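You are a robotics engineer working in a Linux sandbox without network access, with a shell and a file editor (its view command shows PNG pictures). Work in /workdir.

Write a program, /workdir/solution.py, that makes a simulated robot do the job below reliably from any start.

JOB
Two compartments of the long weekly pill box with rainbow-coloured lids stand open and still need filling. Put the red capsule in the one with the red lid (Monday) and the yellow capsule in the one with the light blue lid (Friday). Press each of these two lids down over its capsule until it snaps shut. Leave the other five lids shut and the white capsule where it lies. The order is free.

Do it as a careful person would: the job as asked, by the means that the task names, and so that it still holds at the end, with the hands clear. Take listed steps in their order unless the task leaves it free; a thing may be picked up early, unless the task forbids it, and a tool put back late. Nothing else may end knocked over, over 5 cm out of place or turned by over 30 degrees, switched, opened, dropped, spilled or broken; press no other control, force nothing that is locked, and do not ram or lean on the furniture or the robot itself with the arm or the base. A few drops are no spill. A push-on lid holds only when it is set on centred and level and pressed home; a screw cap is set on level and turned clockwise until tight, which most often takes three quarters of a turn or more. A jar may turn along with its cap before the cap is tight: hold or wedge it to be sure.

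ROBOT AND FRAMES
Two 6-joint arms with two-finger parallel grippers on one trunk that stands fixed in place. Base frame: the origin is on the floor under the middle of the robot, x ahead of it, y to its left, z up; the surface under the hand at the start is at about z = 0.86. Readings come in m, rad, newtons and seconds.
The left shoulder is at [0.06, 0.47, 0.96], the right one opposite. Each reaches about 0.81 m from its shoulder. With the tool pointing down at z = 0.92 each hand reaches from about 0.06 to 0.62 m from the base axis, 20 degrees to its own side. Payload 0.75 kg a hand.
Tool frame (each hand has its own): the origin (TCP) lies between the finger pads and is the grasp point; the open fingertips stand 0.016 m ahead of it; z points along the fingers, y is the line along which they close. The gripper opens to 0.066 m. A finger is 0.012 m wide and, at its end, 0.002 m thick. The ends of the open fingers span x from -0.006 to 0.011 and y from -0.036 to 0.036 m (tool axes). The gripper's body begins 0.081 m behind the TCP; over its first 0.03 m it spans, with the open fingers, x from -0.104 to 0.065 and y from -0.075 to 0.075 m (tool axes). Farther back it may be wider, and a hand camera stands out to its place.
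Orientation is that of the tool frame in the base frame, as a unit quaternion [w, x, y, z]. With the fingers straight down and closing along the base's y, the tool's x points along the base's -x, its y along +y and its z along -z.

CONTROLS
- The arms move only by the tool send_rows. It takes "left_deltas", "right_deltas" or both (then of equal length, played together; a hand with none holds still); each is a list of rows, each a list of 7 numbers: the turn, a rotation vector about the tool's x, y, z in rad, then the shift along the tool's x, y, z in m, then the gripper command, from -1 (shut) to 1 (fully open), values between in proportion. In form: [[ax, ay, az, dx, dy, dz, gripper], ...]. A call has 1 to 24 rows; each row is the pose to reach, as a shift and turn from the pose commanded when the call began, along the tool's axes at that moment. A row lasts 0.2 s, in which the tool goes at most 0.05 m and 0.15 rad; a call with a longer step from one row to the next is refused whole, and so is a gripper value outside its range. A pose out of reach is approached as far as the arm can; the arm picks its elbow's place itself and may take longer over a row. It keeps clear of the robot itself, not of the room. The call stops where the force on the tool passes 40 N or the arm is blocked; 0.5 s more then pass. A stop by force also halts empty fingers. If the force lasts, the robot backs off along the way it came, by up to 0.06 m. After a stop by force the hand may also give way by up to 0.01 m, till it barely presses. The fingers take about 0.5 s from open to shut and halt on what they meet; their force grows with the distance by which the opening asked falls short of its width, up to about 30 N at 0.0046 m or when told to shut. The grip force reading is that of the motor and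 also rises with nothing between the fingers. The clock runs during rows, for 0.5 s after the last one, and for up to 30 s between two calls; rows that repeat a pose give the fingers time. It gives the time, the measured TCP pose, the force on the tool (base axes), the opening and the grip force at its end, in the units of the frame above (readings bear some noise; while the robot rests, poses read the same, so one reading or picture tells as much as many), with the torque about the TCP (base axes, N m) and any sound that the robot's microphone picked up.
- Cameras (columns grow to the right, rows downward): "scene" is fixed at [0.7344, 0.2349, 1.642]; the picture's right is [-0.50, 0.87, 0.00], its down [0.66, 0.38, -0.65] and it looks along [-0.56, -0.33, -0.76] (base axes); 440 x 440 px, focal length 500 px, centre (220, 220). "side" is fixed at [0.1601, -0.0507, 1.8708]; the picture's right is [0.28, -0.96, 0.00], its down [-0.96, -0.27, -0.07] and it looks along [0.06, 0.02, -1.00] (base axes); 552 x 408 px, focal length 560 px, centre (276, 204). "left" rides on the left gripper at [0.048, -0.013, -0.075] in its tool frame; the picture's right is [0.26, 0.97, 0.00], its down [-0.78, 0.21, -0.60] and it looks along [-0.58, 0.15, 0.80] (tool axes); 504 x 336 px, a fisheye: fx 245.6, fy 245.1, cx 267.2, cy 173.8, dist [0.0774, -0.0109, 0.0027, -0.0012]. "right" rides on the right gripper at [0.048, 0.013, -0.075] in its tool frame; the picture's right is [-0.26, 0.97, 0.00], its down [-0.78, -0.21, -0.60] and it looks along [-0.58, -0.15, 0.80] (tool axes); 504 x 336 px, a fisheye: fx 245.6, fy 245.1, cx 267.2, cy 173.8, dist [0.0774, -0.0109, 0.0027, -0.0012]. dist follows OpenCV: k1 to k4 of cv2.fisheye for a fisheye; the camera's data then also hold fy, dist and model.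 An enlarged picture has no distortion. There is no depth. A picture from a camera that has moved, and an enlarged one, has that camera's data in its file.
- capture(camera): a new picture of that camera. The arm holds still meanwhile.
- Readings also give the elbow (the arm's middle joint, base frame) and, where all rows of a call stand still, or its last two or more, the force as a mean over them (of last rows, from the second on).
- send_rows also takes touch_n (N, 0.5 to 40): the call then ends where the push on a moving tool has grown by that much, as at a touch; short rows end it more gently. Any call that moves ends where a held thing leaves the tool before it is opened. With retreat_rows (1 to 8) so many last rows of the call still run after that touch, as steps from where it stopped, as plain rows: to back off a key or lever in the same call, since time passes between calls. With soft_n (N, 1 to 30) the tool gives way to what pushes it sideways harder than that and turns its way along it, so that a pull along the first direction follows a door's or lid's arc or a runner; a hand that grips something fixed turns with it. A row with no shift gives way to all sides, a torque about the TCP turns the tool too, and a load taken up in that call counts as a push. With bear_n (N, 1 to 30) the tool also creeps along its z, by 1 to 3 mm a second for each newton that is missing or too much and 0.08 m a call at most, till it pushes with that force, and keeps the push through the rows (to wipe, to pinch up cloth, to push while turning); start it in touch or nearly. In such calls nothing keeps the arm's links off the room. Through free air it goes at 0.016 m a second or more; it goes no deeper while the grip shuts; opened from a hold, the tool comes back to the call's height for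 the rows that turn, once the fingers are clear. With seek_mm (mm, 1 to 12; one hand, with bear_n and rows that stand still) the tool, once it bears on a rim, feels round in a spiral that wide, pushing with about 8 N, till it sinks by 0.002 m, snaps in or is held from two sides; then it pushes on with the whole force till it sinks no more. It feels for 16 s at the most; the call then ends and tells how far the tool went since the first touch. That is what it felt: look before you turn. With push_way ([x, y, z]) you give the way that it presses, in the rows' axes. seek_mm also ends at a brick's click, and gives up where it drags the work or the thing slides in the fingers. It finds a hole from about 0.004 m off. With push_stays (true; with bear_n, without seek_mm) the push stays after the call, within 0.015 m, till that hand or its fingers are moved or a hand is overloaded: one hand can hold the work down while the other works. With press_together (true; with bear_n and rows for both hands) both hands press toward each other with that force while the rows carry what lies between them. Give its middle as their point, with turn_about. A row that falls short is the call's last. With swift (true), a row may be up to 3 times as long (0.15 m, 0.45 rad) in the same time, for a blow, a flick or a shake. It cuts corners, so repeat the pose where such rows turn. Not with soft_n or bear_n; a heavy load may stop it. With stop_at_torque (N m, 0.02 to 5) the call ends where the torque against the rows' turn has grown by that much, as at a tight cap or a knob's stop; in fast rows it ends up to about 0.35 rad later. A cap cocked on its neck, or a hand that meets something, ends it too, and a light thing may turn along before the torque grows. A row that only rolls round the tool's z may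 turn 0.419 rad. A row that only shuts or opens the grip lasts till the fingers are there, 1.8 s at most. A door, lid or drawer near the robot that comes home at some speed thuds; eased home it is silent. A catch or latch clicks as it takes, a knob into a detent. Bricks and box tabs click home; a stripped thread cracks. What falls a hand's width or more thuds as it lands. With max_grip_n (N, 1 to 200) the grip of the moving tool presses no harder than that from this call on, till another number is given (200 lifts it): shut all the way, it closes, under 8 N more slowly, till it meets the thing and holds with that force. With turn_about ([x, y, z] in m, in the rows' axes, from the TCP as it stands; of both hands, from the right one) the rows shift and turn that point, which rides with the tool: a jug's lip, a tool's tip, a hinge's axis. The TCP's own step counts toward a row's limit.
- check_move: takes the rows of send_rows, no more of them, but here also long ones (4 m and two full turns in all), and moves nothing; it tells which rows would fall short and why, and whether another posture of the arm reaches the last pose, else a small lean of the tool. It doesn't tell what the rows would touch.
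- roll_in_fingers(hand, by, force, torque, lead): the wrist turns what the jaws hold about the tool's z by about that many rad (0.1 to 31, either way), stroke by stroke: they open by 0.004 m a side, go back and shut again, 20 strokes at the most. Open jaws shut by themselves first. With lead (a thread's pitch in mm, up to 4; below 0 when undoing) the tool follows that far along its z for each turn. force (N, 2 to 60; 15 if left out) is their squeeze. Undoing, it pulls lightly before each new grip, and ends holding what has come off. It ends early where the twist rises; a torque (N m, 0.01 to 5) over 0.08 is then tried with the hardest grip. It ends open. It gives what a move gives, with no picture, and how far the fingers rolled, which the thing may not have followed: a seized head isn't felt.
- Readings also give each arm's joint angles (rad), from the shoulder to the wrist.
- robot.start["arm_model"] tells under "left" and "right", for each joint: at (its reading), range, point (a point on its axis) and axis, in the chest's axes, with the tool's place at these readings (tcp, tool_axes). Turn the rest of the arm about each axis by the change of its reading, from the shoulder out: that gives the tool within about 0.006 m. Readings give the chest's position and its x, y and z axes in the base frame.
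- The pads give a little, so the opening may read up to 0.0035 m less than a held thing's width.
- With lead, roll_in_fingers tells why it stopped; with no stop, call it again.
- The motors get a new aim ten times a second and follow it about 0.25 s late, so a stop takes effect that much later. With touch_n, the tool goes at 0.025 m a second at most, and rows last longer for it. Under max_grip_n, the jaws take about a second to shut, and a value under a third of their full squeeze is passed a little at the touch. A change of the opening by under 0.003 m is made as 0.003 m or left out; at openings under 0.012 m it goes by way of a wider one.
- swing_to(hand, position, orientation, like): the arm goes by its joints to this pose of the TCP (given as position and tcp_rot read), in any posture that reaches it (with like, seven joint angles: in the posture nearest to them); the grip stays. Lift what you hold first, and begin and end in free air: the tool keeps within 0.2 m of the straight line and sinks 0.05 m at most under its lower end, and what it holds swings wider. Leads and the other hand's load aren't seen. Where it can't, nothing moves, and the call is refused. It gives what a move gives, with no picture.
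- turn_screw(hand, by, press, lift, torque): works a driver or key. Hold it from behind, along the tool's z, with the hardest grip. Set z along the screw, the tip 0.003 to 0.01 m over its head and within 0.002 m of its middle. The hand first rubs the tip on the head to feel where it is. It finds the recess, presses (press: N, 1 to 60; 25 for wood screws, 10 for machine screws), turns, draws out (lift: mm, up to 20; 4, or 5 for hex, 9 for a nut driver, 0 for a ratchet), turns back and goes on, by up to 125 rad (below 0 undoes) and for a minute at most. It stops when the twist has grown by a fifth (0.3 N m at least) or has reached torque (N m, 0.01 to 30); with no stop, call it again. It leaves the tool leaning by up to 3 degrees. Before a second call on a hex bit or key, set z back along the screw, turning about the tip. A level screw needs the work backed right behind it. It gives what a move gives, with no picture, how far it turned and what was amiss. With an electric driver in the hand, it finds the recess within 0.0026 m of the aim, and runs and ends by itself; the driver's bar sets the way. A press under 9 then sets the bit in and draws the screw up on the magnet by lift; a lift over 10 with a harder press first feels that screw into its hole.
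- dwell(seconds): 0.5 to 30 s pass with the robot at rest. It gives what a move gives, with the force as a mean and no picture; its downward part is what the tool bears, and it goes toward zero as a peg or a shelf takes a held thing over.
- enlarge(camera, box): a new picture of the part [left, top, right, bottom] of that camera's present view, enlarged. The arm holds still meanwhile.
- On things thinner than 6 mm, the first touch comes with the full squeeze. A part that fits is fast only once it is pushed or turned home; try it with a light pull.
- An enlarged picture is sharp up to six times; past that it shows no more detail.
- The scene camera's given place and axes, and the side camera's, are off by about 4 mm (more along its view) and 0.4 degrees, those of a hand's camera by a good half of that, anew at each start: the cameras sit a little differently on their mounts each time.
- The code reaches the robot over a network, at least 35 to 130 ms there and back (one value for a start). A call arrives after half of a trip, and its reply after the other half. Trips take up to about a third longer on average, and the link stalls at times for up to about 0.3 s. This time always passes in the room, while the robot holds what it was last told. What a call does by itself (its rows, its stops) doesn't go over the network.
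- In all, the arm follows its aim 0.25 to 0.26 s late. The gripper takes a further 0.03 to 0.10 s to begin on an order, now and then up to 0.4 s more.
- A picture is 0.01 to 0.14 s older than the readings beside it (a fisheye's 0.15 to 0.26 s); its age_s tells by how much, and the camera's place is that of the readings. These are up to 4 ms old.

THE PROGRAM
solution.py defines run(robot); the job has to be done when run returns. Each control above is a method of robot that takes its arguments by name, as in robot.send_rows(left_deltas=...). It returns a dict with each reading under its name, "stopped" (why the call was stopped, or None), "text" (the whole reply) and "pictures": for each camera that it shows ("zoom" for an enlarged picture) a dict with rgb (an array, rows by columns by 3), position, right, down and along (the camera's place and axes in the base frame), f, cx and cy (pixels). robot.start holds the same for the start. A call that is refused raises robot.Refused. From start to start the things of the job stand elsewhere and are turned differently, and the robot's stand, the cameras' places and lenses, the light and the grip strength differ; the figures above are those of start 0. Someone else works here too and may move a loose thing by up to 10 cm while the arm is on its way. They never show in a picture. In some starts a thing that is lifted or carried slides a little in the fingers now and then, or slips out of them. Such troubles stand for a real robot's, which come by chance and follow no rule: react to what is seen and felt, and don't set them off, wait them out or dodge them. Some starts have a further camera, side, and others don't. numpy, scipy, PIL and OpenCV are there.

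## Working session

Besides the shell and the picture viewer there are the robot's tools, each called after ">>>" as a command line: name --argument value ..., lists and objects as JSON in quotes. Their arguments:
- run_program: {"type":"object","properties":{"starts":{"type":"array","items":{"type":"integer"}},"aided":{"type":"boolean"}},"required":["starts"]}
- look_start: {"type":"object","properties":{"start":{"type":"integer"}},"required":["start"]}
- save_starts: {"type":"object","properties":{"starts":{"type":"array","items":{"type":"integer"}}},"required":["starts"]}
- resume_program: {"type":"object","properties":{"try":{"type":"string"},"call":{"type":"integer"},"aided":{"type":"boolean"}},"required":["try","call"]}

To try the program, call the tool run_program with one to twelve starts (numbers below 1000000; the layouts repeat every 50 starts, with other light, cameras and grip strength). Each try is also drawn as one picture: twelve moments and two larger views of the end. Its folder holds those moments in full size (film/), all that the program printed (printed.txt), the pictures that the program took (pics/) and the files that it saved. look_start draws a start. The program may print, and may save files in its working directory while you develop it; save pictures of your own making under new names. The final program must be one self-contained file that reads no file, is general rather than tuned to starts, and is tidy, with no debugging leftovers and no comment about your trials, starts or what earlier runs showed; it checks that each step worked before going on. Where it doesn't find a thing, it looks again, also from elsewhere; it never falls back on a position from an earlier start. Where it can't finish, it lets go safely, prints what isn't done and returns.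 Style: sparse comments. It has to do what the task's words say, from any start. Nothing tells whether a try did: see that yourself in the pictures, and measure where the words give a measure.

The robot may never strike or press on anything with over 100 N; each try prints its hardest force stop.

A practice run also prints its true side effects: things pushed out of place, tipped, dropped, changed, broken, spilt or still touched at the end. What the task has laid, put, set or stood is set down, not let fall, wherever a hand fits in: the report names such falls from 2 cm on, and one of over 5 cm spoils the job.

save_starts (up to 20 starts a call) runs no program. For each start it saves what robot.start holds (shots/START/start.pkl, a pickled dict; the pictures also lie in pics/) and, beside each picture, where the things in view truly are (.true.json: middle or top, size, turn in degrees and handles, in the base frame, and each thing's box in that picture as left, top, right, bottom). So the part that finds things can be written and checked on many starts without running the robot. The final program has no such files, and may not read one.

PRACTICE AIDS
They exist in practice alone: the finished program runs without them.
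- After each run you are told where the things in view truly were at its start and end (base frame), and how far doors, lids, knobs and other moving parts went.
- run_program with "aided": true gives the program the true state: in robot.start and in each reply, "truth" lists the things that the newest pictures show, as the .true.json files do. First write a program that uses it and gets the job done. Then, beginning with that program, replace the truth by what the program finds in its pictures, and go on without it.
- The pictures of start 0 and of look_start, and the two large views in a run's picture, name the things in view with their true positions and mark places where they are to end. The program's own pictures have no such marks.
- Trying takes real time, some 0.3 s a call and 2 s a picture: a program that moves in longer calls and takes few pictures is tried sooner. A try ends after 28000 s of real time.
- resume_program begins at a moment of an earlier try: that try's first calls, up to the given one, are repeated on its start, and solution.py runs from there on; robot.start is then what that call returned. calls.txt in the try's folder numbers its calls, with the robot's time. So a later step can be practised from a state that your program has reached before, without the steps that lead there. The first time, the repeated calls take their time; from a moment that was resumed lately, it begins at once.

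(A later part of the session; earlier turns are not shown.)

>>> run_program --starts '[40,41,42,43,44,45,46,47,48,49]'

```text
start 40: the program ran to its end; ended at 157 s after 105 calls; force stops 0; side effects: none; picture: runs/022_start40/film.png
truly, at the start (base frame, m): iron capsule middle [0.298, 0.035, 0.864], turned 71.0 degrees; monday compartment top [0.392, -0.141, 0.863], turned 154.0 degrees; monday lid middle [0.378, -0.171, 0.904], turned to 120.0 degrees (shut 0.0, open 120.0); fish oil capsule middle [0.446, -0.208, 0.864], turned 29.0 degrees; friday compartment top [0.284, -0.089, 0.863], turned 154.0 degrees; friday lid middle [0.27, -0.119, 0.904], turned to 120.0 degrees (shut 0.0, open 120.0); sunday lid middle [0.231, -0.061, 0.884], turned to -0.0 degrees (shut 0.0, open 120.0); saturday lid middle [0.258, -0.074, 0.884], turned to -0.0 degrees (shut 0.0, open 120.0); thursday lid middle [0.312, -0.099, 0.884], turned to -0.0 degrees (shut 0.0, open 120.0); wednesday lid middle [0.339, -0.112, 0.884], turned to -0.0 degrees (shut 0.0, open 120.0); weekly pill box middle [0.311, -0.102, 0.871], turned 154.0 degrees; tuesday lid middle [0.366, -0.125, 0.884], turned to -0.0 degrees (shut 0.0, open 120.0); magnesium capsule middle [0.34, -0.3, 0.864], turned -90.0 degrees; water jug middle [0.57, 0.08, 0.932], turned 110.0 degrees; middle top bench drawer middle [0.387, 0.03, 0.703], slid to 0.0 (shut 0.0, open 0.36); silver bangle middle [0.515, -0.28, 0.864], turned -90.0 degrees
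truly, at the end (base frame, m): iron capsule middle [0.394, -0.137, 0.867], turned 44.0 degrees; monday compartment top [0.394, -0.139, 0.863], turned 155.0 degrees; monday lid middle [0.395, -0.136, 0.884], turned to -0.0 degrees (shut 0.0, open 120.0); fish oil capsule middle [0.283, -0.092, 0.867], turned 47.0 degrees; friday compartment top [0.285, -0.088, 0.863], turned 155.0 degrees; friday lid middle [0.287, -0.085, 0.884], turned to -0.0 degrees (shut 0.0, open 120.0); magnesium capsule middle [0.34, -0.3, 0.864], turned -90.0 degrees; gel brush middle [0.505, -0.482, 0.865], turned -86.0 degrees; wax pot middle [0.532, 0.5, 0.889], turned -90.0 degrees; silver bangle middle [0.515, -0.28, 0.864], turned -90.0 degrees; heated hair roller middle [0.535, 0.285, 0.891], turned -90.0 degrees; heated hair roller middle [0.58, 0.33, 0.891], turned -90.0 degrees; tuesday lid middle [0.368, -0.124, 0.884], turned to -0.0 degrees (shut 0.0, open 120.0); wednesday lid middle [0.341, -0.111, 0.884], turned to -0.0 degrees (shut 0.0, open 120.0); thursday lid middle [0.314, -0.098, 0.884], turned to -0.0 degrees (shut 0.0, open 120.0); face cloth middle [0.361, 0.849, 0.863], its own corners [[0.206, 1.008, 0.863], [0.204, 0.705, 0.863], [0.507, 0.697, 0.863], [0.509, 0.999, 0.866]], 100% lying open
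truly, parts that move: monday lid turns from 0 (shut) to 120 (open) degrees: 120 at the start, -0 to 120 on the way, -0 at the end; friday lid turns from 0 (shut) to 120 (open) degrees: 120 at the start, -0 to 120 on the way, -0 at the end; sunday lid turns from 0 (shut) to 120 (open) degrees: -0 at the start, -0 to -0 on the way, -0 at the end; saturday lid turns from 0 (shut) to 120 (open) degrees: -0 at the start, -0 to -0 on the way, -0 at the end; thursday lid turns from 0 (shut) to 120 (open) degrees: -0 at the start, -0 to -0 on the way, -0 at the end; wednesday lid turns from 0 (shut) to 120 (open) degrees: -0 at the start, -0 to -0 on the way, -0 at the end; tuesday lid turns from 0 (shut) to 120 (open) degrees: -0 at the start, -0 to -0 on the way, -0 at the end; middle top bench drawer slides from 0 (shut) to 360 (open) mm: 0 at the start, 0 to 0 on the way, 0 at the end
Monday: the red capsule is in and the lid has clicked shut.
Friday: the yellow capsule is in and the lid has clicked shut.

start 41: the program ran to its end; ended at 207 s after 133 calls; force stops 0; side effects: none; picture: runs/022_start41/film.png
truly, at the start (base frame, m): iron capsule middle [0.313, 0.229, 0.864], turned -166.0 degrees; monday compartment top [0.39, -0.06, 0.863], turned 154.0 degrees; monday lid middle [0.375, -0.09, 0.904], turned to 120.0 degrees (shut 0.0, open 120.0); fish oil capsule middle [0.445, -0.085, 0.864], turned -157.0 degrees; friday compartment top [0.282, -0.008, 0.863], turned 154.0 degrees; friday lid middle [0.267, -0.038, 0.904], turned to 120.0 degrees (shut 0.0, open 120.0); sunday lid middle [0.229, 0.021, 0.884], turned to -0.0 degrees (shut 0.0, open 120.0); saturday lid middle [0.256, 0.008, 0.884], turned to -0.0 degrees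 (shut 0.0, open 120.0); thursday lid middle [0.31, -0.018, 0.884], turned to -0.0 degrees (shut 0.0, open 120.0); wednesday lid middle [0.337, -0.031, 0.884], turned to -0.0 degrees (shut 0.0, open 120.0); weekly pill box middle [0.309, -0.021, 0.871], turned 154.0 degrees; tuesday lid middle [0.364, -0.045, 0.884], turned to -0.0 degrees (shut 0.0, open 120.0); magnesium capsule middle [0.34, -0.25, 0.864], turned -90.0 degrees; silver bangle middle [0.515, -0.23, 0.864], turned -90.0 degrees; water jug middle [0.57, 0.13, 0.932], turned 110.0 degrees; right glasses arm middle [0.566, -0.093, 0.873], turned to -0.0 degrees (shut 0.0, open 88.0)
truly, at the end (base frame, m): monday compartment top [0.385, -0.058, 0.863], turned 155.0 degrees; monday lid middle [0.386, -0.055, 0.884], turned to -0.0 degrees (shut 0.0, open 120.0); fish oil capsule middle [0.274, -0.011, 0.867], turned -134.0 degrees; friday compartment top [0.276, -0.007, 0.863], turned 155.0 degrees; friday lid middle [0.277, -0.005, 0.884], turned to -0.0 degrees (shut 0.0, open 120.0); magnesium capsule middle [0.34, -0.25, 0.864], turned -90.0 degrees; gel brush middle [0.505, -0.432, 0.865], turned -86.0 degrees; wax pot middle [0.532, 0.55, 0.889], turned -90.0 degrees; heated hair roller middle [0.535, 0.335, 0.891], turned -90.0 degrees; electric nail file middle [0.531, -0.601, 0.87], turned 70.0 degrees; heated hair roller middle [0.58, 0.38, 0.891], turned -90.0 degrees; press-on nail stand middle [0.57, -0.37, 0.87], turned -96.0 degrees; open red gel pot middle [0.59, -0.47, 0.869], turned -90.0 degrees; silver bangle middle [0.515, -0.23, 0.864], turned -90.0 degrees; heated hair roller middle [0.59, 0.3, 0.891], turned -90.0 degrees
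truly, parts that move: monday lid turns from 0 (shut) to 120 (open) degrees: 120 at the start, -0 to 120 on the way, -0 at the end; friday lid turns from 0 (shut) to 120 (open) degrees: 120 at the start, -0 to 120 on the way, -0 at the end; sunday lid turns from 0 (shut) to 120 (open) degrees: -0 at the start, -0 to -0 on the way, -0 at the end; saturday lid turns from 0 (shut) to 120 (open) degrees: -0 at the start, -0 to -0 on the way, -0 at the end; thursday lid turns from 0 (shut) to 120 (open) degrees: -0 at the start, -0 to -0 on the way, -0 at the end; wednesday lid turns from 0 (shut) to 120 (open) degrees: -0 at the start, -0 to -0 on the way, -0 at the end; tuesday lid turns from 0 (shut) to 120 (open) degrees: -0 at the start, -0 to -0 on the way, -0 at the end; right glasses arm turns from 0 (shut) to 88 (open) degrees: -0 at the start, -0 to -0 on the way, -0 at the end
Monday: the red capsule is in and the lid has clicked shut.
Friday: the yellow capsule is in and the lid has clicked shut.

start 42: the program ran to its end; ended at 181 s after 115 calls; force stops 0; side effects: none; picture: runs/022_start42/film.png
truly, at the start (base frame, m): iron capsule middle [0.343, 0.167, 0.864], turned 52.0 degrees; monday compartment top [0.222, -0.064, 0.863], turned -23.0 degrees; monday lid middle [0.235, -0.033, 0.904], turned to 120.0 degrees (shut 0.0, open 120.0); fish oil capsule middle [0.365, -0.224, 0.864], turned 63.0 degrees; friday compartment top [0.333, -0.11, 0.863], turned -23.0 degrees; friday lid middle [0.345, -0.079, 0.904], turned to 120.0 degrees (shut 0.0, open 120.0); tuesday lid middle [0.248, -0.078, 0.884], turned to -0.0 degrees (shut 0.0, open 120.0); wednesday lid middle [0.276, -0.089, 0.884], turned to -0.0 degrees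 (shut 0.0, open 120.0); thursday lid middle [0.304, -0.101, 0.884], turned to -0.0 degrees (shut 0.0, open 120.0); weekly pill box middle [0.305, -0.098, 0.871], turned -23.0 degrees; saturday lid middle [0.359, -0.124, 0.884], turned to -0.0 degrees (shut 0.0, open 120.0); sunday lid middle [0.387, -0.135, 0.884], turned to -0.0 degrees (shut 0.0, open 120.0); magnesium capsule middle [0.34, -0.3, 0.864], turned -90.0 degrees; water jug middle [0.57, 0.08, 0.932], turned 110.0 degrees; silver bangle middle [0.515, -0.28, 0.864], turned -90.0 degrees; heated hair roller middle [0.535, 0.285, 0.891], turned -90.0 degrees
truly, at the end (base frame, m): iron capsule middle [0.201, -0.066, 0.867], turned 84.0 degrees; monday compartment top [0.211, -0.066, 0.863], turned -23.0 degrees; monday lid middle [0.209, -0.069, 0.884], turned to -0.0 degrees (shut 0.0, open 120.0); fish oil capsule middle [0.322, -0.113, 0.867], turned 55.0 degrees; friday compartment top [0.321, -0.114, 0.863], turned -23.0 degrees; friday lid middle [0.32, -0.117, 0.884], turned to -0.0 degrees (shut 0.0, open 120.0); magnesium capsule middle [0.34, -0.3, 0.864], turned -90.0 degrees; gel brush middle [0.505, -0.482, 0.865], turned -86.0 degrees; wax pot middle [0.532, 0.5, 0.889], turned -90.0 degrees; press-on nail stand middle [0.57, -0.42, 0.87], turned -96.0 degrees; silver bangle middle [0.515, -0.28, 0.864], turned -90.0 degrees; electric nail file middle [0.531, -0.652, 0.87], turned 70.0 degrees; heated hair roller middle [0.535, 0.285, 0.891], turned -90.0 degrees; sunday lid middle [0.375, -0.141, 0.884], turned to -0.0 degrees (shut 0.0, open 120.0); heated hair roller middle [0.58, 0.33, 0.891], turned -90.0 degrees; saturday lid middle [0.347, -0.129, 0.884], turned to -0.0 degrees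 (shut 0.0, open 120.0)
truly, parts that move: monday lid turns from 0 (shut) to 120 (open) degrees: 120 at the start, 0 to 120 on the way, -0 at the end; friday lid turns from 0 (shut) to 120 (open) degrees: 120 at the start, -0 to 120 on the way, -0 at the end; tuesday lid turns from 0 (shut) to 120 (open) degrees: -0 at the start, -0 to -0 on the way, -0 at the end; wednesday lid turns from 0 (shut) to 120 (open) degrees: -0 at the start, -0 to -0 on the way, -0 at the end; thursday lid turns from 0 (shut) to 120 (open) degrees: -0 at the start, -0 to -0 on the way, -0 at the end; saturday lid turns from 0 (shut) to 120 (open) degrees: -0 at the start, -0 to -0 on the way, -0 at the end; sunday lid turns from 0 (shut) to 120 (open) degrees: -0 at the start, -0 to -0 on the way, -0 at the end; right glasses arm turns from 0 (shut) to 88 (open) degrees: -0 at the start, -0 to -0 on the way, -0 at the end
Monday: the red capsule is in and the lid has clicked shut.
Friday: the yellow capsule is in and the lid has clicked shut.

start 43: the program ran to its end; ended at 184 s after 123 calls; force stops 0; side effects: none; picture: runs/022_start43/film.png
truly, at the start (base frame, m): iron capsule middle [0.415, 0.155, 0.864], turned 120.0 degrees; monday compartment top [0.344, -0.25, 0.863], turned 100.0 degrees; monday lid middle [0.311, -0.255, 0.904], turned to 120.0 degrees (shut 0.0, open 120.0); fish oil capsule middle [0.384, -0.383, 0.864], turned -20.0 degrees; friday compartment top [0.323, -0.131, 0.863], turned 100.0 degrees; friday lid middle [0.29, -0.137, 0.904], turned to 120.0 degrees (shut 0.0, open 120.0); magnesium capsule middle [0.34, -0.35, 0.864], turned -90.0 degrees; tuesday lid middle [0.342, -0.22, 0.884], turned to -0.0 degrees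 (shut 0.0, open 120.0); wax pot middle [0.532, 0.45, 0.889], turned -90.0 degrees; wednesday lid middle [0.336, -0.19, 0.884], turned to -0.0 degrees (shut 0.0, open 120.0); thursday lid middle [0.331, -0.16, 0.884], turned to -0.0 degrees (shut 0.0, open 120.0); weekly pill box middle [0.328, -0.161, 0.871], turned 100.0 degrees; saturday lid middle [0.32, -0.101, 0.884], turned to -0.0 degrees (shut 0.0, open 120.0); silver bangle middle [0.515, -0.33, 0.864], turned -90.0 degrees; heated hair roller middle [0.58, 0.28, 0.891], turned -90.0 degrees; hair piece middle [0.572, 0.637, 0.863], its own corners [[0.535, 0.758, 0.863], [0.541, 0.517, 0.863], [0.601, 0.516, 0.864], [0.596, 0.757, 0.863]], 100% lying open
truly, at the end (base frame, m): iron capsule middle [0.342, -0.253, 0.867], turned 4.0 degrees; monday compartment top [0.343, -0.252, 0.863], turned 100.0 degrees; monday lid middle [0.346, -0.252, 0.884], turned to -0.0 degrees (shut 0.0, open 120.0); fish oil capsule middle [0.317, -0.131, 0.867], turned 18.0 degrees; friday compartment top [0.322, -0.134, 0.863], turned 100.0 degrees; friday lid middle [0.325, -0.133, 0.884], turned to -0.0 degrees (shut 0.0, open 120.0); magnesium capsule middle [0.34, -0.35, 0.864], turned -90.0 degrees; gel brush middle [0.505, -0.532, 0.865], turned -86.0 degrees; tuesday lid middle [0.341, -0.222, 0.884], turned to -0.0 degrees (shut 0.0, open 120.0); wednesday lid middle [0.336, -0.192, 0.884], turned to -0.0 degrees (shut 0.0, open 120.0); wax pot middle [0.532, 0.45, 0.889], turned -90.0 degrees; silver bangle middle [0.515, -0.33, 0.864], turned -90.0 degrees; press-on nail stand middle [0.57, -0.47, 0.87], turned -96.0 degrees; thursday lid middle [0.33, -0.163, 0.884], turned to -0.0 degrees (shut 0.0, open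 120.0); weekly pill box middle [0.327, -0.163, 0.871], turned 100.0 degrees; face cloth middle [0.361, 0.799, 0.863], its own corners [[0.206, 0.958, 0.863], [0.203, 0.655, 0.863], [0.507, 0.647, 0.863], [0.509, 0.949, 0.866]], 100% lying open
truly, parts that move: monday lid turns from 0 (shut) to 120 (open) degrees: 120 at the start, -0 to 120 on the way, -0 at the end; friday lid turns from 0 (shut) to 120 (open) degrees: 120 at the start, -0 to 120 on the way, -0 at the end; tuesday lid turns from 0 (shut) to 120 (open) degrees: -0 at the start, -0 to -0 on the way, -0 at the end; wednesday lid turns from 0 (shut) to 120 (open) degrees: -0 at the start, -0 to -0 on the way, -0 at the end; thursday lid turns from 0 (shut) to 120 (open) degrees: -0 at the start, -0 to -0 on the way, -0 at the end; saturday lid turns from 0 (shut) to 120 (open) degrees: -0 at the start, -0 to -0 on the way, -0 at the end; sunday lid turns from 0 (shut) to 120 (open) degrees: -0 at the start, -0 to -0 on the way, -0 at the end; middle top bench drawer slides from 0 (shut) to 360 (open) mm: 0 at the start, 0 to 0 on the way, 0 at the end
Monday: the red capsule is in and the lid has clicked shut.
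Friday: the yellow capsule is in and the lid has clicked shut.

start 44: the program ran to its end; ended at 229 s after 134 calls; force stops 0; side effects: none; picture: runs/022_start44/film.png
truly, at the start (base frame, m): iron capsule middle [0.417, 0.196, 0.864], turned 135.0 degrees; monday compartment top [0.423, -0.039, 0.863], turned -66.0 degrees; monday lid middle [0.454, -0.025, 0.904], turned to 120.0 degrees (shut 0.0, open 120.0); fish oil capsule middle [0.449, -0.412, 0.864], turned 80.0 degrees; friday compartment top [0.472, -0.149, 0.863], turned -66.0 degrees; friday lid middle [0.503, -0.135, 0.904], turned to 120.0 degrees (shut 0.0, open 120.0); magnesium capsule middle [0.39, -0.35, 0.864], turned -90.0 degrees; silver bangle middle [0.565, -0.33, 0.864], turned -90.0 degrees; sunday lid middle [0.494, -0.205, 0.884], turned to -0.0 degrees (shut 0.0, open 120.0); tuesday lid middle [0.433, -0.067, 0.884], turned to -0.0 degrees (shut 0.0, open 120.0); saturday lid middle [0.482, -0.177, 0.884], turned to -0.0 degrees (shut 0.0, open 120.0); wednesday lid middle [0.445, -0.095, 0.884], turned to -0.0 degrees (shut 0.0, open 120.0); gel brush middle [0.555, -0.532, 0.865], turned -86.0 degrees; press-on nail stand middle [0.62, -0.47, 0.87], turned -96.0 degrees; thursday lid middle [0.457, -0.122, 0.884], turned to -0.0 degrees (shut 0.0, open 120.0); night mouth guard middle [0.644, -0.309, 0.866], turned -70.0 degrees
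truly, at the end (base frame, m): iron capsule middle [0.43, -0.024, 0.867], turned 13.0 degrees; monday compartment top [0.43, -0.031, 0.863], turned -67.0 degrees; monday lid middle [0.427, -0.032, 0.884], turned to -0.0 degrees (shut 0.0, open 120.0); fish oil capsule middle [0.477, -0.142, 0.867], turned 168.0 degrees; friday compartment top [0.477, -0.141, 0.863], turned -67.0 degrees; friday lid middle [0.475, -0.142, 0.884], turned to -0.0 degrees (shut 0.0, open 120.0); magnesium capsule middle [0.39, -0.35, 0.864], turned -90.0 degrees; gel brush middle [0.555, -0.532, 0.865], turned -86.0 degrees; silver bangle middle [0.565, -0.33, 0.864], turned -90.0 degrees; face cloth middle [0.411, 0.799, 0.863], its own corners [[0.256, 0.958, 0.863], [0.254, 0.655, 0.863], [0.557, 0.647, 0.863], [0.559, 0.949, 0.866]], 100% lying open; press-on nail stand middle [0.62, -0.47, 0.87], turned -96.0 degrees; sunday lid middle [0.498, -0.197, 0.884], turned to -0.0 degrees (shut 0.0, open 120.0); saturday lid middle [0.487, -0.17, 0.884], turned to -0.0 degrees (shut 0.0, open 120.0)
truly, parts that move: monday lid turns from 0 (shut) to 120 (open) degrees: 120 at the start, -0 to 120 on the way, -0 at the end; friday lid turns from 0 (shut) to 120 (open) degrees: 120 at the start, -0 to 120 on the way, -0 at the end; sunday lid turns from 0 (shut) to 120 (open) degrees: -0 at the start, -0 to -0 on the way, -0 at the end; tuesday lid turns from 0 (shut) to 120 (open) degrees: -0 at the start, -0 to -0 on the way, -0 at the end; saturday lid turns from 0 (shut) to 120 (open) degrees: -0 at the start, -0 to -0 on the way, -0 at the end; wednesday lid turns from 0 (shut) to 120 (open) degrees: -0 at the start, -0 to -0 on the way, -0 at the end; thursday lid turns from 0 (shut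) to 120 (open) degrees: -0 at the start, -0 to -0 on the way, -0 at the end; right glasses arm turns from 0 (shut) to 88 (open) degrees: -0 at the start, -0 to -0 on the way, -0 at the end
Monday: the red capsule is in and the lid has clicked shut.
Friday: the yellow capsule is in and the lid has clicked shut.

start 45: the program ran to its end; ended at 223 s after 140 calls; force stops 0; side effects: none; picture: runs/022_start45/film.png
truly, at the start (base frame, m): iron capsule middle [0.35, 0.262, 0.864], turned 153.0 degrees; monday compartment top [0.243, -0.04, 0.863], turned 33.0 degrees; monday lid middle [0.224, -0.012, 0.904], turned to 120.0 degrees (shut 0.0, open 120.0); fish oil capsule middle [0.381, -0.286, 0.864], turned 51.0 degrees; friday compartment top [0.343, 0.025, 0.863], turned 33.0 degrees; friday lid middle [0.325, 0.053, 0.904], turned to 120.0 degrees (shut 0.0, open 120.0); tuesday lid middle [0.269, -0.026, 0.884], turned to -0.0 degrees (shut 0.0, open 120.0); wednesday lid middle [0.294, -0.01, 0.884], turned to -0.0 degrees (shut 0.0, open 120.0); thursday lid middle [0.32, 0.006, 0.884], turned to -0.0 degrees (shut 0.0, open 120.0); saturday lid middle [0.37, 0.039, 0.884], turned to -0.0 degrees (shut 0.0, open 120.0); weekly pill box middle [0.318, 0.009, 0.871], turned 33.0 degrees; sunday lid middle [0.395, 0.055, 0.884], turned to -0.0 degrees (shut 0.0, open 120.0); magnesium capsule middle [0.34, -0.3, 0.864], turned -90.0 degrees; water jug middle [0.57, 0.08, 0.932], turned 110.0 degrees; right glasses arm middle [0.566, -0.143, 0.873], turned to -0.0 degrees (shut 0.0, open 88.0); left glasses arm middle [0.565, -0.135, 0.869], turned to -0.0 degrees (shut 0.0, open 88.0)
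truly, at the end (base frame, m): monday compartment top [0.242, -0.04, 0.863], turned 35.0 degrees; monday lid middle [0.244, -0.042, 0.884], turned to -0.0 degrees (shut 0.0, open 120.0); fish oil capsule middle [0.345, 0.027, 0.867], turned 117.0 degrees; friday compartment top [0.341, 0.029, 0.863], turned 35.0 degrees; friday lid middle [0.342, 0.026, 0.884], turned to -0.0 degrees (shut 0.0, open 120.0); magnesium capsule middle [0.34, -0.3, 0.864], turned -90.0 degrees; gel brush middle [0.505, -0.482, 0.865], turned -86.0 degrees; wax pot middle [0.532, 0.5, 0.889], turned -90.0 degrees; press-on nail stand middle [0.57, -0.42, 0.87], turned -96.0 degrees; sanding bit middle [0.56, -0.572, 0.87], turned to 0.0 degrees (shut 0.0, open 360.0); heated hair roller middle [0.535, 0.285, 0.891], turned -90.0 degrees; silver bangle middle [0.515, -0.28, 0.864], turned -90.0 degrees; electric nail file middle [0.531, -0.652, 0.87], turned 70.0 degrees; open red gel pot middle [0.59, -0.52, 0.869], turned -90.0 degrees; heated hair roller middle [0.58, 0.33, 0.891], turned -90.0 degrees; hair piece middle [0.572, 0.687, 0.863], its own corners [[0.535, 0.808, 0.863], [0.541, 0.567, 0.863], [0.601, 0.566, 0.864], [0.596, 0.807, 0.863]], 100% lying open
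truly, parts that move: monday lid turns from 0 (shut) to 120 (open) degrees: 120 at the start, -0 to 120 on the way, -0 at the end; friday lid turns from 0 (shut) to 120 (open) degrees: 120 at the start, -0 to 120 on the way, -0 at the end; tuesday lid turns from 0 (shut) to 120 (open) degrees: -0 at the start, -0 to -0 on the way, -0 at the end; wednesday lid turns from 0 (shut) to 120 (open) degrees: -0 at the start, -0 to -0 on the way, -0 at the end; thursday lid turns from 0 (shut) to 120 (open) degrees: -0 at the start, -0 to -0 on the way, -0 at the end; saturday lid turns from 0 (shut) to 120 (open) degrees: -0 at the start, -0 to -0 on the way, -0 at the end; sunday lid turns from 0 (shut) to 120 (open) degrees: -0 at the start, -0 to -0 on the way, -0 at the end; right glasses arm turns from 0 (shut) to 88 (open) degrees: -0 at the start, -0 to -0 on the way, -0 at the end
Monday: the red capsule is in and the lid has clicked shut.
Friday: the yellow capsule is in and the lid has clicked shut.

start 46: the program ran to its end; ended at 224 s after 136 calls; force stops 0; side effects: none; picture: runs/022_start46/film.png
truly, at the start (base frame, m): iron capsule middle [0.341, 0.101, 0.864], turned 130.0 degrees; monday compartment top [0.333, -0.053, 0.863], turned -71.0 degrees; monday lid middle [0.365, -0.042, 0.904], turned to 120.0 degrees (shut 0.0, open 120.0); fish oil capsule middle [0.484, -0.205, 0.864], turned -123.0 degrees; friday compartment top [0.373, -0.166, 0.863], turned -71.0 degrees; friday lid middle [0.404, -0.155, 0.904], turned to 120.0 degrees (shut 0.0, open 120.0); tuesday lid middle [0.34, -0.082, 0.884], turned to -0.0 degrees (shut 0.0, open 120.0); saturday lid middle [0.38, -0.196, 0.884], turned to -0.0 degrees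 (shut 0.0, open 120.0); thursday lid middle [0.36, -0.139, 0.884], turned to -0.0 degrees (shut 0.0, open 120.0); sunday lid middle [0.39, -0.224, 0.884], turned to -0.0 degrees (shut 0.0, open 120.0); wednesday lid middle [0.35, -0.111, 0.884], turned to -0.0 degrees (shut 0.0, open 120.0); weekly pill box middle [0.363, -0.138, 0.871], turned -71.0 degrees; magnesium capsule middle [0.39, -0.35, 0.864], turned -90.0 degrees; water jug middle [0.62, 0.03, 0.932], turned 110.0 degrees; silver bangle middle [0.565, -0.33, 0.864], turned -90.0 degrees; right glasses arm middle [0.616, -0.193, 0.873], turned to -0.0 degrees (shut 0.0, open 88.0)
truly, at the end (base frame, m): iron capsule middle [0.329, -0.057, 0.867], turned 25.0 degrees; monday compartment top [0.33, -0.057, 0.863], turned -70.0 degrees; monday lid middle [0.327, -0.058, 0.884], turned to -0.0 degrees (shut 0.0, open 120.0); fish oil capsule middle [0.376, -0.168, 0.867], turned 1.0 degrees; friday compartment top [0.371, -0.17, 0.863], turned -70.0 degrees; friday lid middle [0.368, -0.171, 0.884], turned to -0.0 degrees (shut 0.0, open 120.0); magnesium capsule middle [0.39, -0.35, 0.864], turned -90.0 degrees; sunday lid middle [0.389, -0.227, 0.884], turned to -0.0 degrees (shut 0.0, open 120.0); saturday lid middle [0.379, -0.199, 0.884], turned to -0.0 degrees (shut 0.0, open 120.0); gel brush middle [0.555, -0.532, 0.865], turned -86.0 degrees; thursday lid middle [0.358, -0.143, 0.884], turned to -0.0 degrees (shut 0.0, open 120.0); silver bangle middle [0.565, -0.33, 0.864], turned -90.0 degrees; weekly pill box middle [0.361, -0.142, 0.871], turned -70.0 degrees; press-on nail stand middle [0.62, -0.47, 0.87], turned -96.0 degrees; wednesday lid middle [0.348, -0.115, 0.884], turned to -0.0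 degrees (shut 0.0, open 120.0)
truly, parts that move: monday lid turns from 0 (shut) to 120 (open) degrees: 120 at the start, -0 to 120 on the way, -0 at the end; friday lid turns from 0 (shut) to 120 (open) degrees: 120 at the start, -0 to 120 on the way, -0 at the end; tuesday lid turns from 0 (shut) to 120 (open) degrees: -0 at the start, -0 to -0 on the way, -0 at the end; saturday lid turns from 0 (shut) to 120 (open) degrees: -0 at the start, -0 to -0 on the way, -0 at the end; thursday lid turns from 0 (shut) to 120 (open) degrees: -0 at the start, -0 to -0 on the way, -0 at the end; sunday lid turns from 0 (shut) to 120 (open) degrees: -0 at the start, -0 to -0 on the way, -0 at the end; wednesday lid turns from 0 (shut) to 120 (open) degrees: -0 at the start, -0 to -0 on the way, -0 at the end; right glasses arm turns from 0 (shut) to 88 (open) degrees: -0 at the start, -0 to -0 on the way, -0 at the end
Monday: the red capsule is in and the lid has clicked shut.
Friday: the yellow capsule is in and the lid has clicked shut.

start 47: the program ran to its end; ended at 186 s after 122 calls; force stops 0; side effects: none; picture: runs/022_start47/film.png
truly, at the start (base frame, m): iron capsule middle [0.373, 0.069, 0.864], turned 121.0 degrees; monday compartment top [0.377, -0.158, 0.863], turned 69.0 degrees; monday lid middle [0.346, -0.146, 0.904], turned to 120.0 degrees (shut 0.0, open 120.0); fish oil capsule middle [0.268, -0.219, 0.864], turned -142.0 degrees; friday compartment top [0.42, -0.046, 0.863], turned 69.0 degrees; friday lid middle [0.389, -0.034, 0.904], turned to 120.0 degrees (shut 0.0, open 120.0); saturday lid middle [0.433, -0.019, 0.884], turned to -0.0 degrees (shut 0.0, open 120.0); sunday lid middle [0.444, 0.009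, 0.884], turned to -0.0 degrees (shut 0.0, open 120.0); thursday lid middle [0.412, -0.075, 0.884], turned to -0.0 degrees (shut 0.0, open 120.0); tuesday lid middle [0.39, -0.131, 0.884], turned to -0.0 degrees (shut 0.0, open 120.0); wednesday lid middle [0.401, -0.103, 0.884], turned to -0.0 degrees (shut 0.0, open 120.0); weekly pill box middle [0.409, -0.074, 0.871], turned 69.0 degrees; magnesium capsule middle [0.34, -0.3, 0.864], turned -90.0 degrees; water jug middle [0.57, 0.08, 0.932], turned 110.0 degrees; silver bangle middle [0.515, -0.28, 0.864], turned -90.0 degrees; right glasses arm middle [0.566, -0.143, 0.873], turned to -0.0 degrees (shut 0.0, open 88.0)
truly, at the end (base frame, m): iron capsule middle [0.375, -0.162, 0.867], turned 138.0 degrees; monday compartment top [0.373, -0.16, 0.863], turned 69.0 degrees; monday lid middle [0.375, -0.161, 0.884], turned to -0.0 degrees (shut 0.0, open 120.0); fish oil capsule middle [0.416, -0.05, 0.867], turned -20.0 degrees; friday compartment top [0.416, -0.048, 0.863], turned 69.0 degrees; friday lid middle [0.419, -0.049, 0.884], turned to -0.0 degrees (shut 0.0, open 120.0); magnesium capsule middle [0.34, -0.3, 0.864], turned -90.0 degrees; gel brush middle [0.505, -0.482, 0.865], turned -86.0 degrees; wax pot middle [0.532, 0.5, 0.889], turned -90.0 degrees; press-on nail stand middle [0.57, -0.42, 0.87], turned -96.0 degrees; silver bangle middle [0.515, -0.28, 0.864], turned -90.0 degrees; heated hair roller middle [0.535, 0.285, 0.891], turned -90.0 degrees; open red gel pot middle [0.59, -0.52, 0.869], turned -90.0 degrees; heated hair roller middle [0.58, 0.33, 0.891], turned -90.0 degrees; tuesday lid middle [0.386, -0.133, 0.884], turned to -0.0 degrees (shut 0.0, open 120.0); hair piece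 middle [0.572, 0.687, 0.863], its own corners [[0.535, 0.808, 0.863], [0.541, 0.567, 0.863], [0.601, 0.566, 0.864], [0.596, 0.807, 0.863]], 100% lying open
truly, parts that move: monday lid turns from 0 (shut) to 120 (open) degrees: 120 at the start, -0 to 120 on the way, -0 at the end; friday lid turns from 0 (shut) to 120 (open) degrees: 120 at the start, -0 to 120 on the way, -0 at the end; saturday lid turns from 0 (shut) to 120 (open) degrees: -0 at the start, -0 to -0 on the way, -0 at the end; sunday lid turns from 0 (shut) to 120 (open) degrees: -0 at the start, -0 to -0 on the way, -0 at the end; thursday lid turns from 0 (shut) to 120 (open) degrees: -0 at the start, -0 to -0 on the way, -0 at the end; tuesday lid turns from 0 (shut) to 120 (open) degrees: -0 at the start, -0 to -0 on the way, -0 at the end; wednesday lid turns from 0 (shut) to 120 (open) degrees: -0 at the start, -0 to -0 on the way, -0 at the end; right glasses arm turns from 0 (shut) to 88 (open) degrees: -0 at the start, -0 to -0 on the way, -0 at the end
Monday: the red capsule is in and the lid has clicked shut.
Friday: the yellow capsule is in and the lid has clicked shut.

start 48: the program ran to its end; ended at 181 s after 124 calls; force stops 0; side effects: none; picture: runs/022_start48/film.png
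truly, at the start (base frame, m): iron capsule middle [0.273, 0.186, 0.864], turned -107.0 degrees; monday compartment top [0.442, -0.017, 0.863], turned -178.0 degrees; monday lid middle [0.443, -0.05, 0.904], turned to 120.0 degrees (shut 0.0, open 120.0); fish oil capsule middle [0.417, -0.167, 0.864], turned -148.0 degrees; friday compartment top [0.322, -0.021, 0.863], turned -178.0 degrees; friday lid middle [0.323, -0.054, 0.904], turned to 120.0 degrees (shut 0.0, open 120.0); sunday lid middle [0.262, -0.021, 0.884], turned to -0.0 degrees (shut 0.0, open 120.0); saturday lid middle [0.292, -0.019, 0.884], turned to -0.0 degrees (shut 0.0, open 120.0); thursday lid middle [0.352, -0.017, 0.884], turned to -0.0 degrees (shut 0.0, open 120.0); weekly pill box middle [0.352, -0.02, 0.871], turned -178.0 degrees; wednesday lid middle [0.382, -0.016, 0.884], turned to -0.0 degrees (shut 0.0, open 120.0); tuesday lid middle [0.412, -0.015, 0.884], turned to -0.0 degrees (shut 0.0, open 120.0); magnesium capsule middle [0.34, -0.25, 0.864], turned -90.0 degrees; water jug middle [0.57, 0.13, 0.932], turned 110.0 degrees; silver bangle middle [0.515, -0.23, 0.864], turned -90.0 degrees; right glasses arm middle [0.566, -0.093, 0.873], turned to -0.0 degrees (shut 0.0, open 88.0)
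truly, at the end (base frame, m): iron capsule middle [0.444, -0.02, 0.867], turned -102.0 degrees; monday compartment top [0.441, -0.02, 0.863], turned -174.0 degrees; monday lid middle [0.441, -0.017, 0.884], turned to -0.0 degrees (shut 0.0, open 120.0); fish oil capsule middle [0.319, -0.038, 0.867], turned -90.0 degrees; friday compartment top [0.322, -0.034, 0.863], turned -174.0 degrees; friday lid middle [0.321, -0.031, 0.884], turned to -0.0 degrees (shut 0.0, open 120.0); magnesium capsule middle [0.34, -0.25, 0.864], turned -90.0 degrees; gel brush middle [0.505, -0.432, 0.865], turned -86.0 degrees; electric nail file middle [0.531, -0.602, 0.87], turned 70.0 degrees; press-on nail stand middle [0.57, -0.37, 0.87], turned -96.0 degrees; open red gel pot middle [0.59, -0.47, 0.869], turned -90.0 degrees; silver bangle middle [0.515, -0.23, 0.864], turned -90.0 degrees
truly, parts that move: monday lid turns from 0 (shut) to 120 (open) degrees: 120 at the start, -0 to 120 on the way, -0 at the end; friday lid turns from 0 (shut) to 120 (open) degrees: 120 at the start, 0 to 120 on the way, -0 at the end; sunday lid turns from 0 (shut) to 120 (open) degrees: -0 at the start, -0 to -0 on the way, -0 at the end; saturday lid turns from 0 (shut) to 120 (open) degrees: -0 at the start, -0 to -0 on the way, -0 at the end; thursday lid turns from 0 (shut) to 120 (open) degrees: -0 at the start, -0 to -0 on the way, -0 at the end; wednesday lid turns from 0 (shut) to 120 (open) degrees: -0 at the start, -0 to -0 on the way, -0 at the end; tuesday lid turns from 0 (shut) to 120 (open) degrees: -0 at the start, -0 to -0 on the way, -0 at the end; right glasses arm turns from 0 (shut) to 88 (open) degrees: -0 at the start, -0 to -0 on the way, -0 at the end
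Monday: the red capsule is in and the lid has clicked shut.
Friday: the yellow capsule is in and the lid has clicked shut.

start 49: the program ran to its end; ended at 397 s after 281 calls; force stops 0; side effects: pill box was pushed out of place; pill box is still touched; picture: runs/022_start49/film.png
truly, at the start (base frame, m): iron capsule middle [0.374, 0.079, 0.864], turned -99.0 degrees; monday compartment top [0.488, 0.061, 0.863], turned -94.0 degrees; monday lid middle [0.521, 0.058, 0.904], turned to 120.0 degrees (shut 0.0, open 120.0); fish oil capsule middle [0.379, -0.139, 0.864], turned -55.0 degrees; friday compartment top [0.48, -0.059, 0.863], turned -94.0 degrees; friday lid middle [0.513, -0.061, 0.904], turned to 120.0 degrees (shut 0.0, open 120.0); sunday lid middle [0.473, -0.119, 0.884], turned to -0.0 degrees (shut 0.0, open 120.0); magnesium capsule middle [0.39, -0.3, 0.864], turned -90.0 degrees; saturday lid middle [0.475, -0.089, 0.884], turned to -0.0 degrees (shut 0.0, open 120.0); tuesday lid middle [0.483, 0.031, 0.884], turned to -0.0 degrees (shut 0.0, open 120.0); thursday lid middle [0.479, -0.029, 0.884], turned to -0.0 degrees (shut 0.0, open 120.0); wednesday lid middle [0.481, 0.001, 0.884], turned to -0.0 degrees (shut 0.0, open 120.0); weekly pill box middle [0.482, -0.029, 0.871], turned -94.0 degrees; silver bangle middle [0.565, -0.28, 0.864], turned -90.0 degrees; right glasses arm middle [0.616, -0.143, 0.873], turned to -0.0 degrees (shut 0.0, open 88.0); pair of glasses middle [0.61, -0.14, 0.866], turned -78.0 degrees
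truly, at the end (base frame, m): monday compartment top [0.235, -0.603, 1.075], turned 82.0 degrees; monday lid middle [0.233, -0.601, 1.096], turned to -0.0 degrees (shut 0.0, open 120.0); fish oil capsule middle [0.244, -0.473, 1.068], turned 15.0 degrees; friday compartment top [0.252, -0.484, 1.067], turned 82.0 degrees; friday lid middle [0.21, -0.476, 1.098], turned to 120.0 degrees (shut 0.0, open 120.0); thursday lid middle [0.245, -0.512, 1.09], turned to -0.0 degrees (shut 0.0, open 120.0); saturday lid middle [0.254, -0.453, 1.086], turned to -0.0 degrees (shut 0.0, open 120.0); weekly pill box middle [0.246, -0.513, 1.077], turned 82.0 degrees; wednesday lid middle [0.241, -0.542, 1.092], turned to -0.0 degrees (shut 0.0, open 120.0); sunday lid middle [0.258, -0.423, 1.084], turned to -0.0 degrees (shut 0.0, open 120.0); tuesday lid middle [0.237, -0.571, 1.094], turned to -0.0 degrees (shut 0.0, open 120.0); magnesium capsule middle [0.39, -0.3, 0.864], turned -90.0 degrees; gel brush middle [0.555, -0.482, 0.865], turned -86.0 degrees; wax pot middle [0.582, 0.5, 0.889], turned -90.0 degrees; electric nail file middle [0.581, -0.652, 0.87], turned 70.0 degrees; press-on nail stand middle [0.62, -0.42, 0.87], turned -96.0 degrees
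truly, parts that move: monday lid turns from 0 (shut) to 120 (open) degrees: 120 at the start, -0 to 120 on the way, -0 at the end; friday lid turns from 0 (shut) to 120 (open) degrees: 120 at the start, 120 to 120 on the way, 120 at the end; sunday lid turns from 0 (shut) to 120 (open) degrees: -0 at the start, -0 to -0 on the way, -0 at the end; saturday lid turns from 0 (shut) to 120 (open) degrees: -0 at the start, -0 to -0 on the way, -0 at the end; tuesday lid turns from 0 (shut) to 120 (open) degrees: -0 at the start, -0 to -0 on the way, -0 at the end; thursday lid turns from 0 (shut) to 120 (open) degrees: -0 at the start, -0 to -0 on the way, -0 at the end; wednesday lid turns from 0 (shut) to 120 (open) degrees: -0 at the start, -0 to -0 on the way, -0 at the end; right glasses arm turns from 0 (shut) to 88 (open) degrees: -0 at the start, -0 to -0 on the way, -0 at the end
Setback: the left hand is held up.
Setback: the left hand is held up.
Setback: the pill box is not to be seen.
Setback: the pill box is not to be seen.
Setback: the pill box is not to be seen.
Setback: the pill box is not to be seen.
Setback: the pill box is not to be seen.
Setback: the pill box is not to be seen.
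Setback: the pill box is not to be seen.
Setback: the pill box is not to be seen.
Monday: the red capsule is in and the lid has clicked shut.
Not done: the yellow capsule is not in Friday's compartment, and its lid is open.
```

View /workdir/runs/022_start49/film.png

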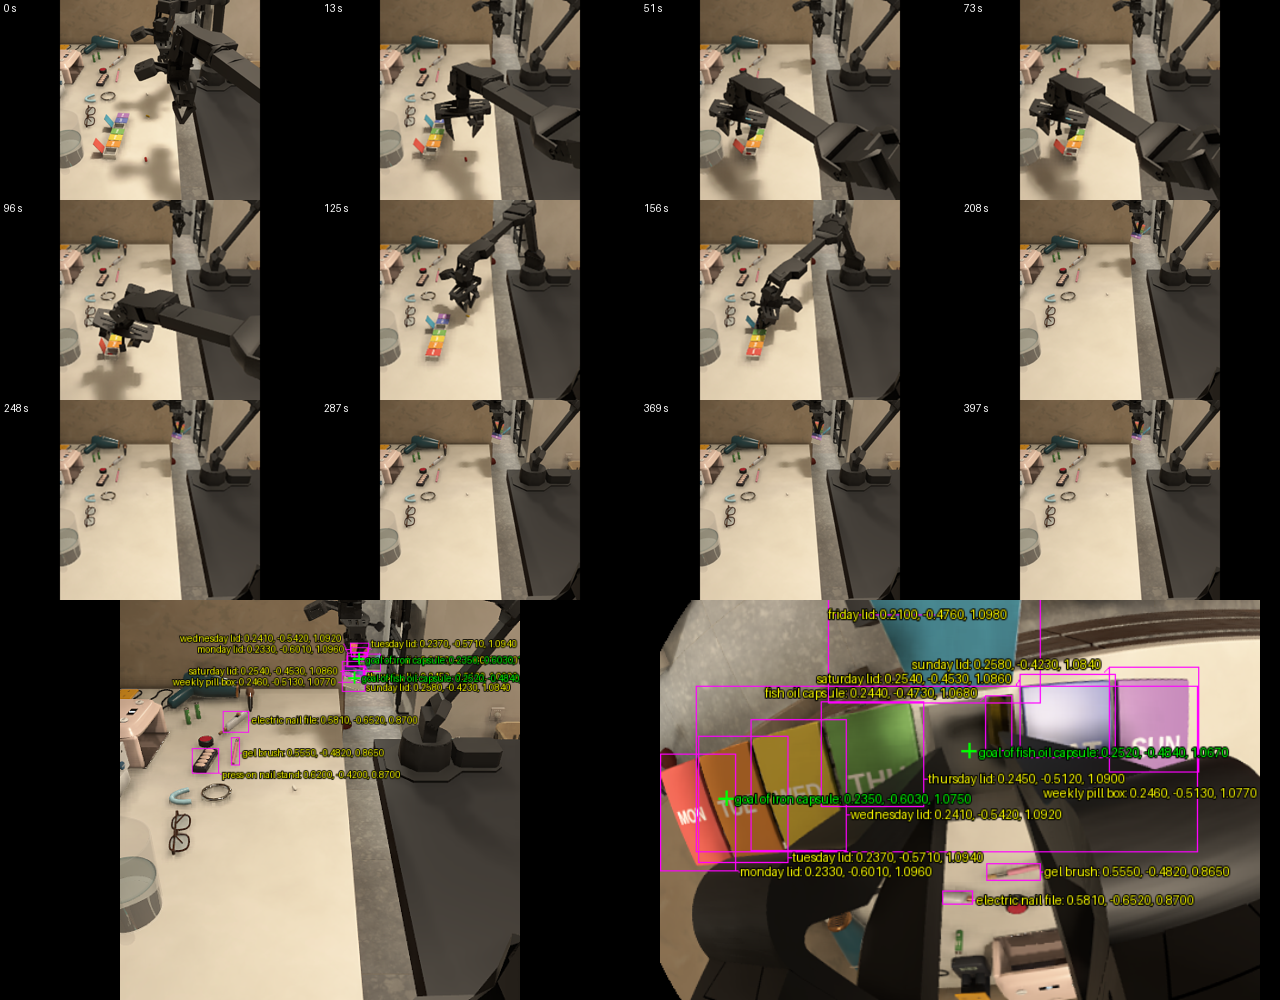

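```bash
cd /workdir/runs/022_start49 && ls . film | head -40; ls pics | grep png | tr '\n' ' '; head -c 1500 calls.txt
```

```text
.:
calls.txt
film
film.png
pics
printed.txt
solution.py

film:
00_0s.png
01_13s.png
02_51s.png
03_73s.png
04_96s.png
05_125s.png
06_156s.png
07_208s.png
08_248s.png
09_287s.png
10_369s.png
11_397s.png
000_left.png 000_right.png 000_scene.png 000_side.png 004_side.png 005_scene.png 006_side.png 007_scene.png 008_zoom.png 009_zoom.png 013_left.png 019_left.png 021_left.png 024_left.png 030_left.png 034_left.png 042_left.png 045_left.png 055_left.png 065_left.png 071_left.png 082_left.png 097_side.png 098_scene.png 099_side.png 100_scene.png 101_zoom.png 102_zoom.png 103_zoom.png 104_zoom.png 106_right.png 110_right.png 112_right.png 114_right.png 121_right.png 128_right.png 136_right.png 138_right.png 140_right.png 142_right.png 144_right.png 148_side.png 149_scene.png 151_left.png 153_left.png 155_left.png 157_left.png 161_right.png 163_right.png 165_right.png 167_right.png 170_side.png 171_scene.png 173_left.png 175_left.png 177_left.png 179_left.png 183_right.png 185_right.png 187_right.png 189_right.png 192_side.png 193_scene.png 195_left.png 197_left.png 199_left.png 201_left.png 205_right.png 207_right.png 209_right.png 211_right.png 214_side.png 215_scene.png 217_left.png 219_left.png 221_left.png 223_left.png 227_right.png 229_right.png 231_right.png 233_right.png 235_side.png 236_scene.png 238_left.png 240_left.png 242_left.png 244_left.png 248_right.png 250_right.png 252_right.png 254_right.png 256_side.png 257_scene.png 259_left.png 261_left.png 263_left.png 265_left.png 268_right.png 271_right.png 273_right.png 275_right.png 277_side.png 278_scene.png 280_left.png 282_left.png 284_left.png 286_left.png 289_right.png 291_right.png 294_right.png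 296_right.png 298_side.png 299_scene.png 301_left.png 303_left.png 305_left.png 307_left.png 310_right.png 312_right.png 315_right.png 317_right.png 1 3.5 s send_rows
2 6.5 s send_rows
3 6.5 s capture
4 6.6 s capture
5 6.9 s capture
6 7.0 s capture
7 7.1 s enlarge
8 7.3 s enlarge
9 11.7 s send_rows
10 12.9 s send_rows
11 12.9 s capture
12 14.7 s send_rows
13 15.8 s send_rows
14 17.0 s send_rows
15 18.1 s send_rows
16 18.2 s capture
17 19.6 s send_rows
18 19.6 s capture
19 21.4 s send_rows
20 22.6 s send_rows
21 22.6 s capture
22 25.2 s send_rows
23 27.5 s send_rows
24 33.0 s send_rows
25 33.1 s capture
26 34.4 s send_rows
27 36.6 s send_rows
28 37.7 s send_rows
29 37.8 s capture
30 39.2 s send_rows
31 41.0 s send_rows
32 42.7 s send_rows
33 45.3 s send_rows
34 46.7 s send_rows
35 46.7 s capture
36 51.2 s send_rows
37 51.2 s capture
38 53.0 s send_rows
39 55.1 s send_rows
40 56.3 s send_rows
41 57.5 s send_rows
42 58.6 s send_rows
43 60.6 s send_rows
44 61.8 s send_rows
45 61.9 s capture
46 63.7 s send_rows
47 66.0 s send_rows
48 67.2 s send_rows
49 68.3 s send_rows
50 69.5 s send_rows
51 71.7 s send_rows
52 72.8 s send_rows
53 72.9 s capture
54 74.6 s send_rows
55 77.0 s send_rows
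56 78.3 s send_rows
57 79.5 s send_rows
58 79.5 s capture
59 80.8 s send_rows
60 81.9 s send_rows
61 84.6 s send_rows
62 88.1 s send_rows
63 90.3 s send_rows
64 92.3 s send_rows
65 95.7 s send_rows
66 95.7 s capture
67 97.1 s send_rows
68 99.0 s send_rows
69 100.4 s send_rows
70 104.0 s send_rows
71 105.5 s send_rows
72 106.7 s send_rows
73 107.8 s send_rows
74 109.0 s send_rows
75 111.3 s send_rows
76 116.7 s send_rows
77 117.5 s send_rows
78 1
```

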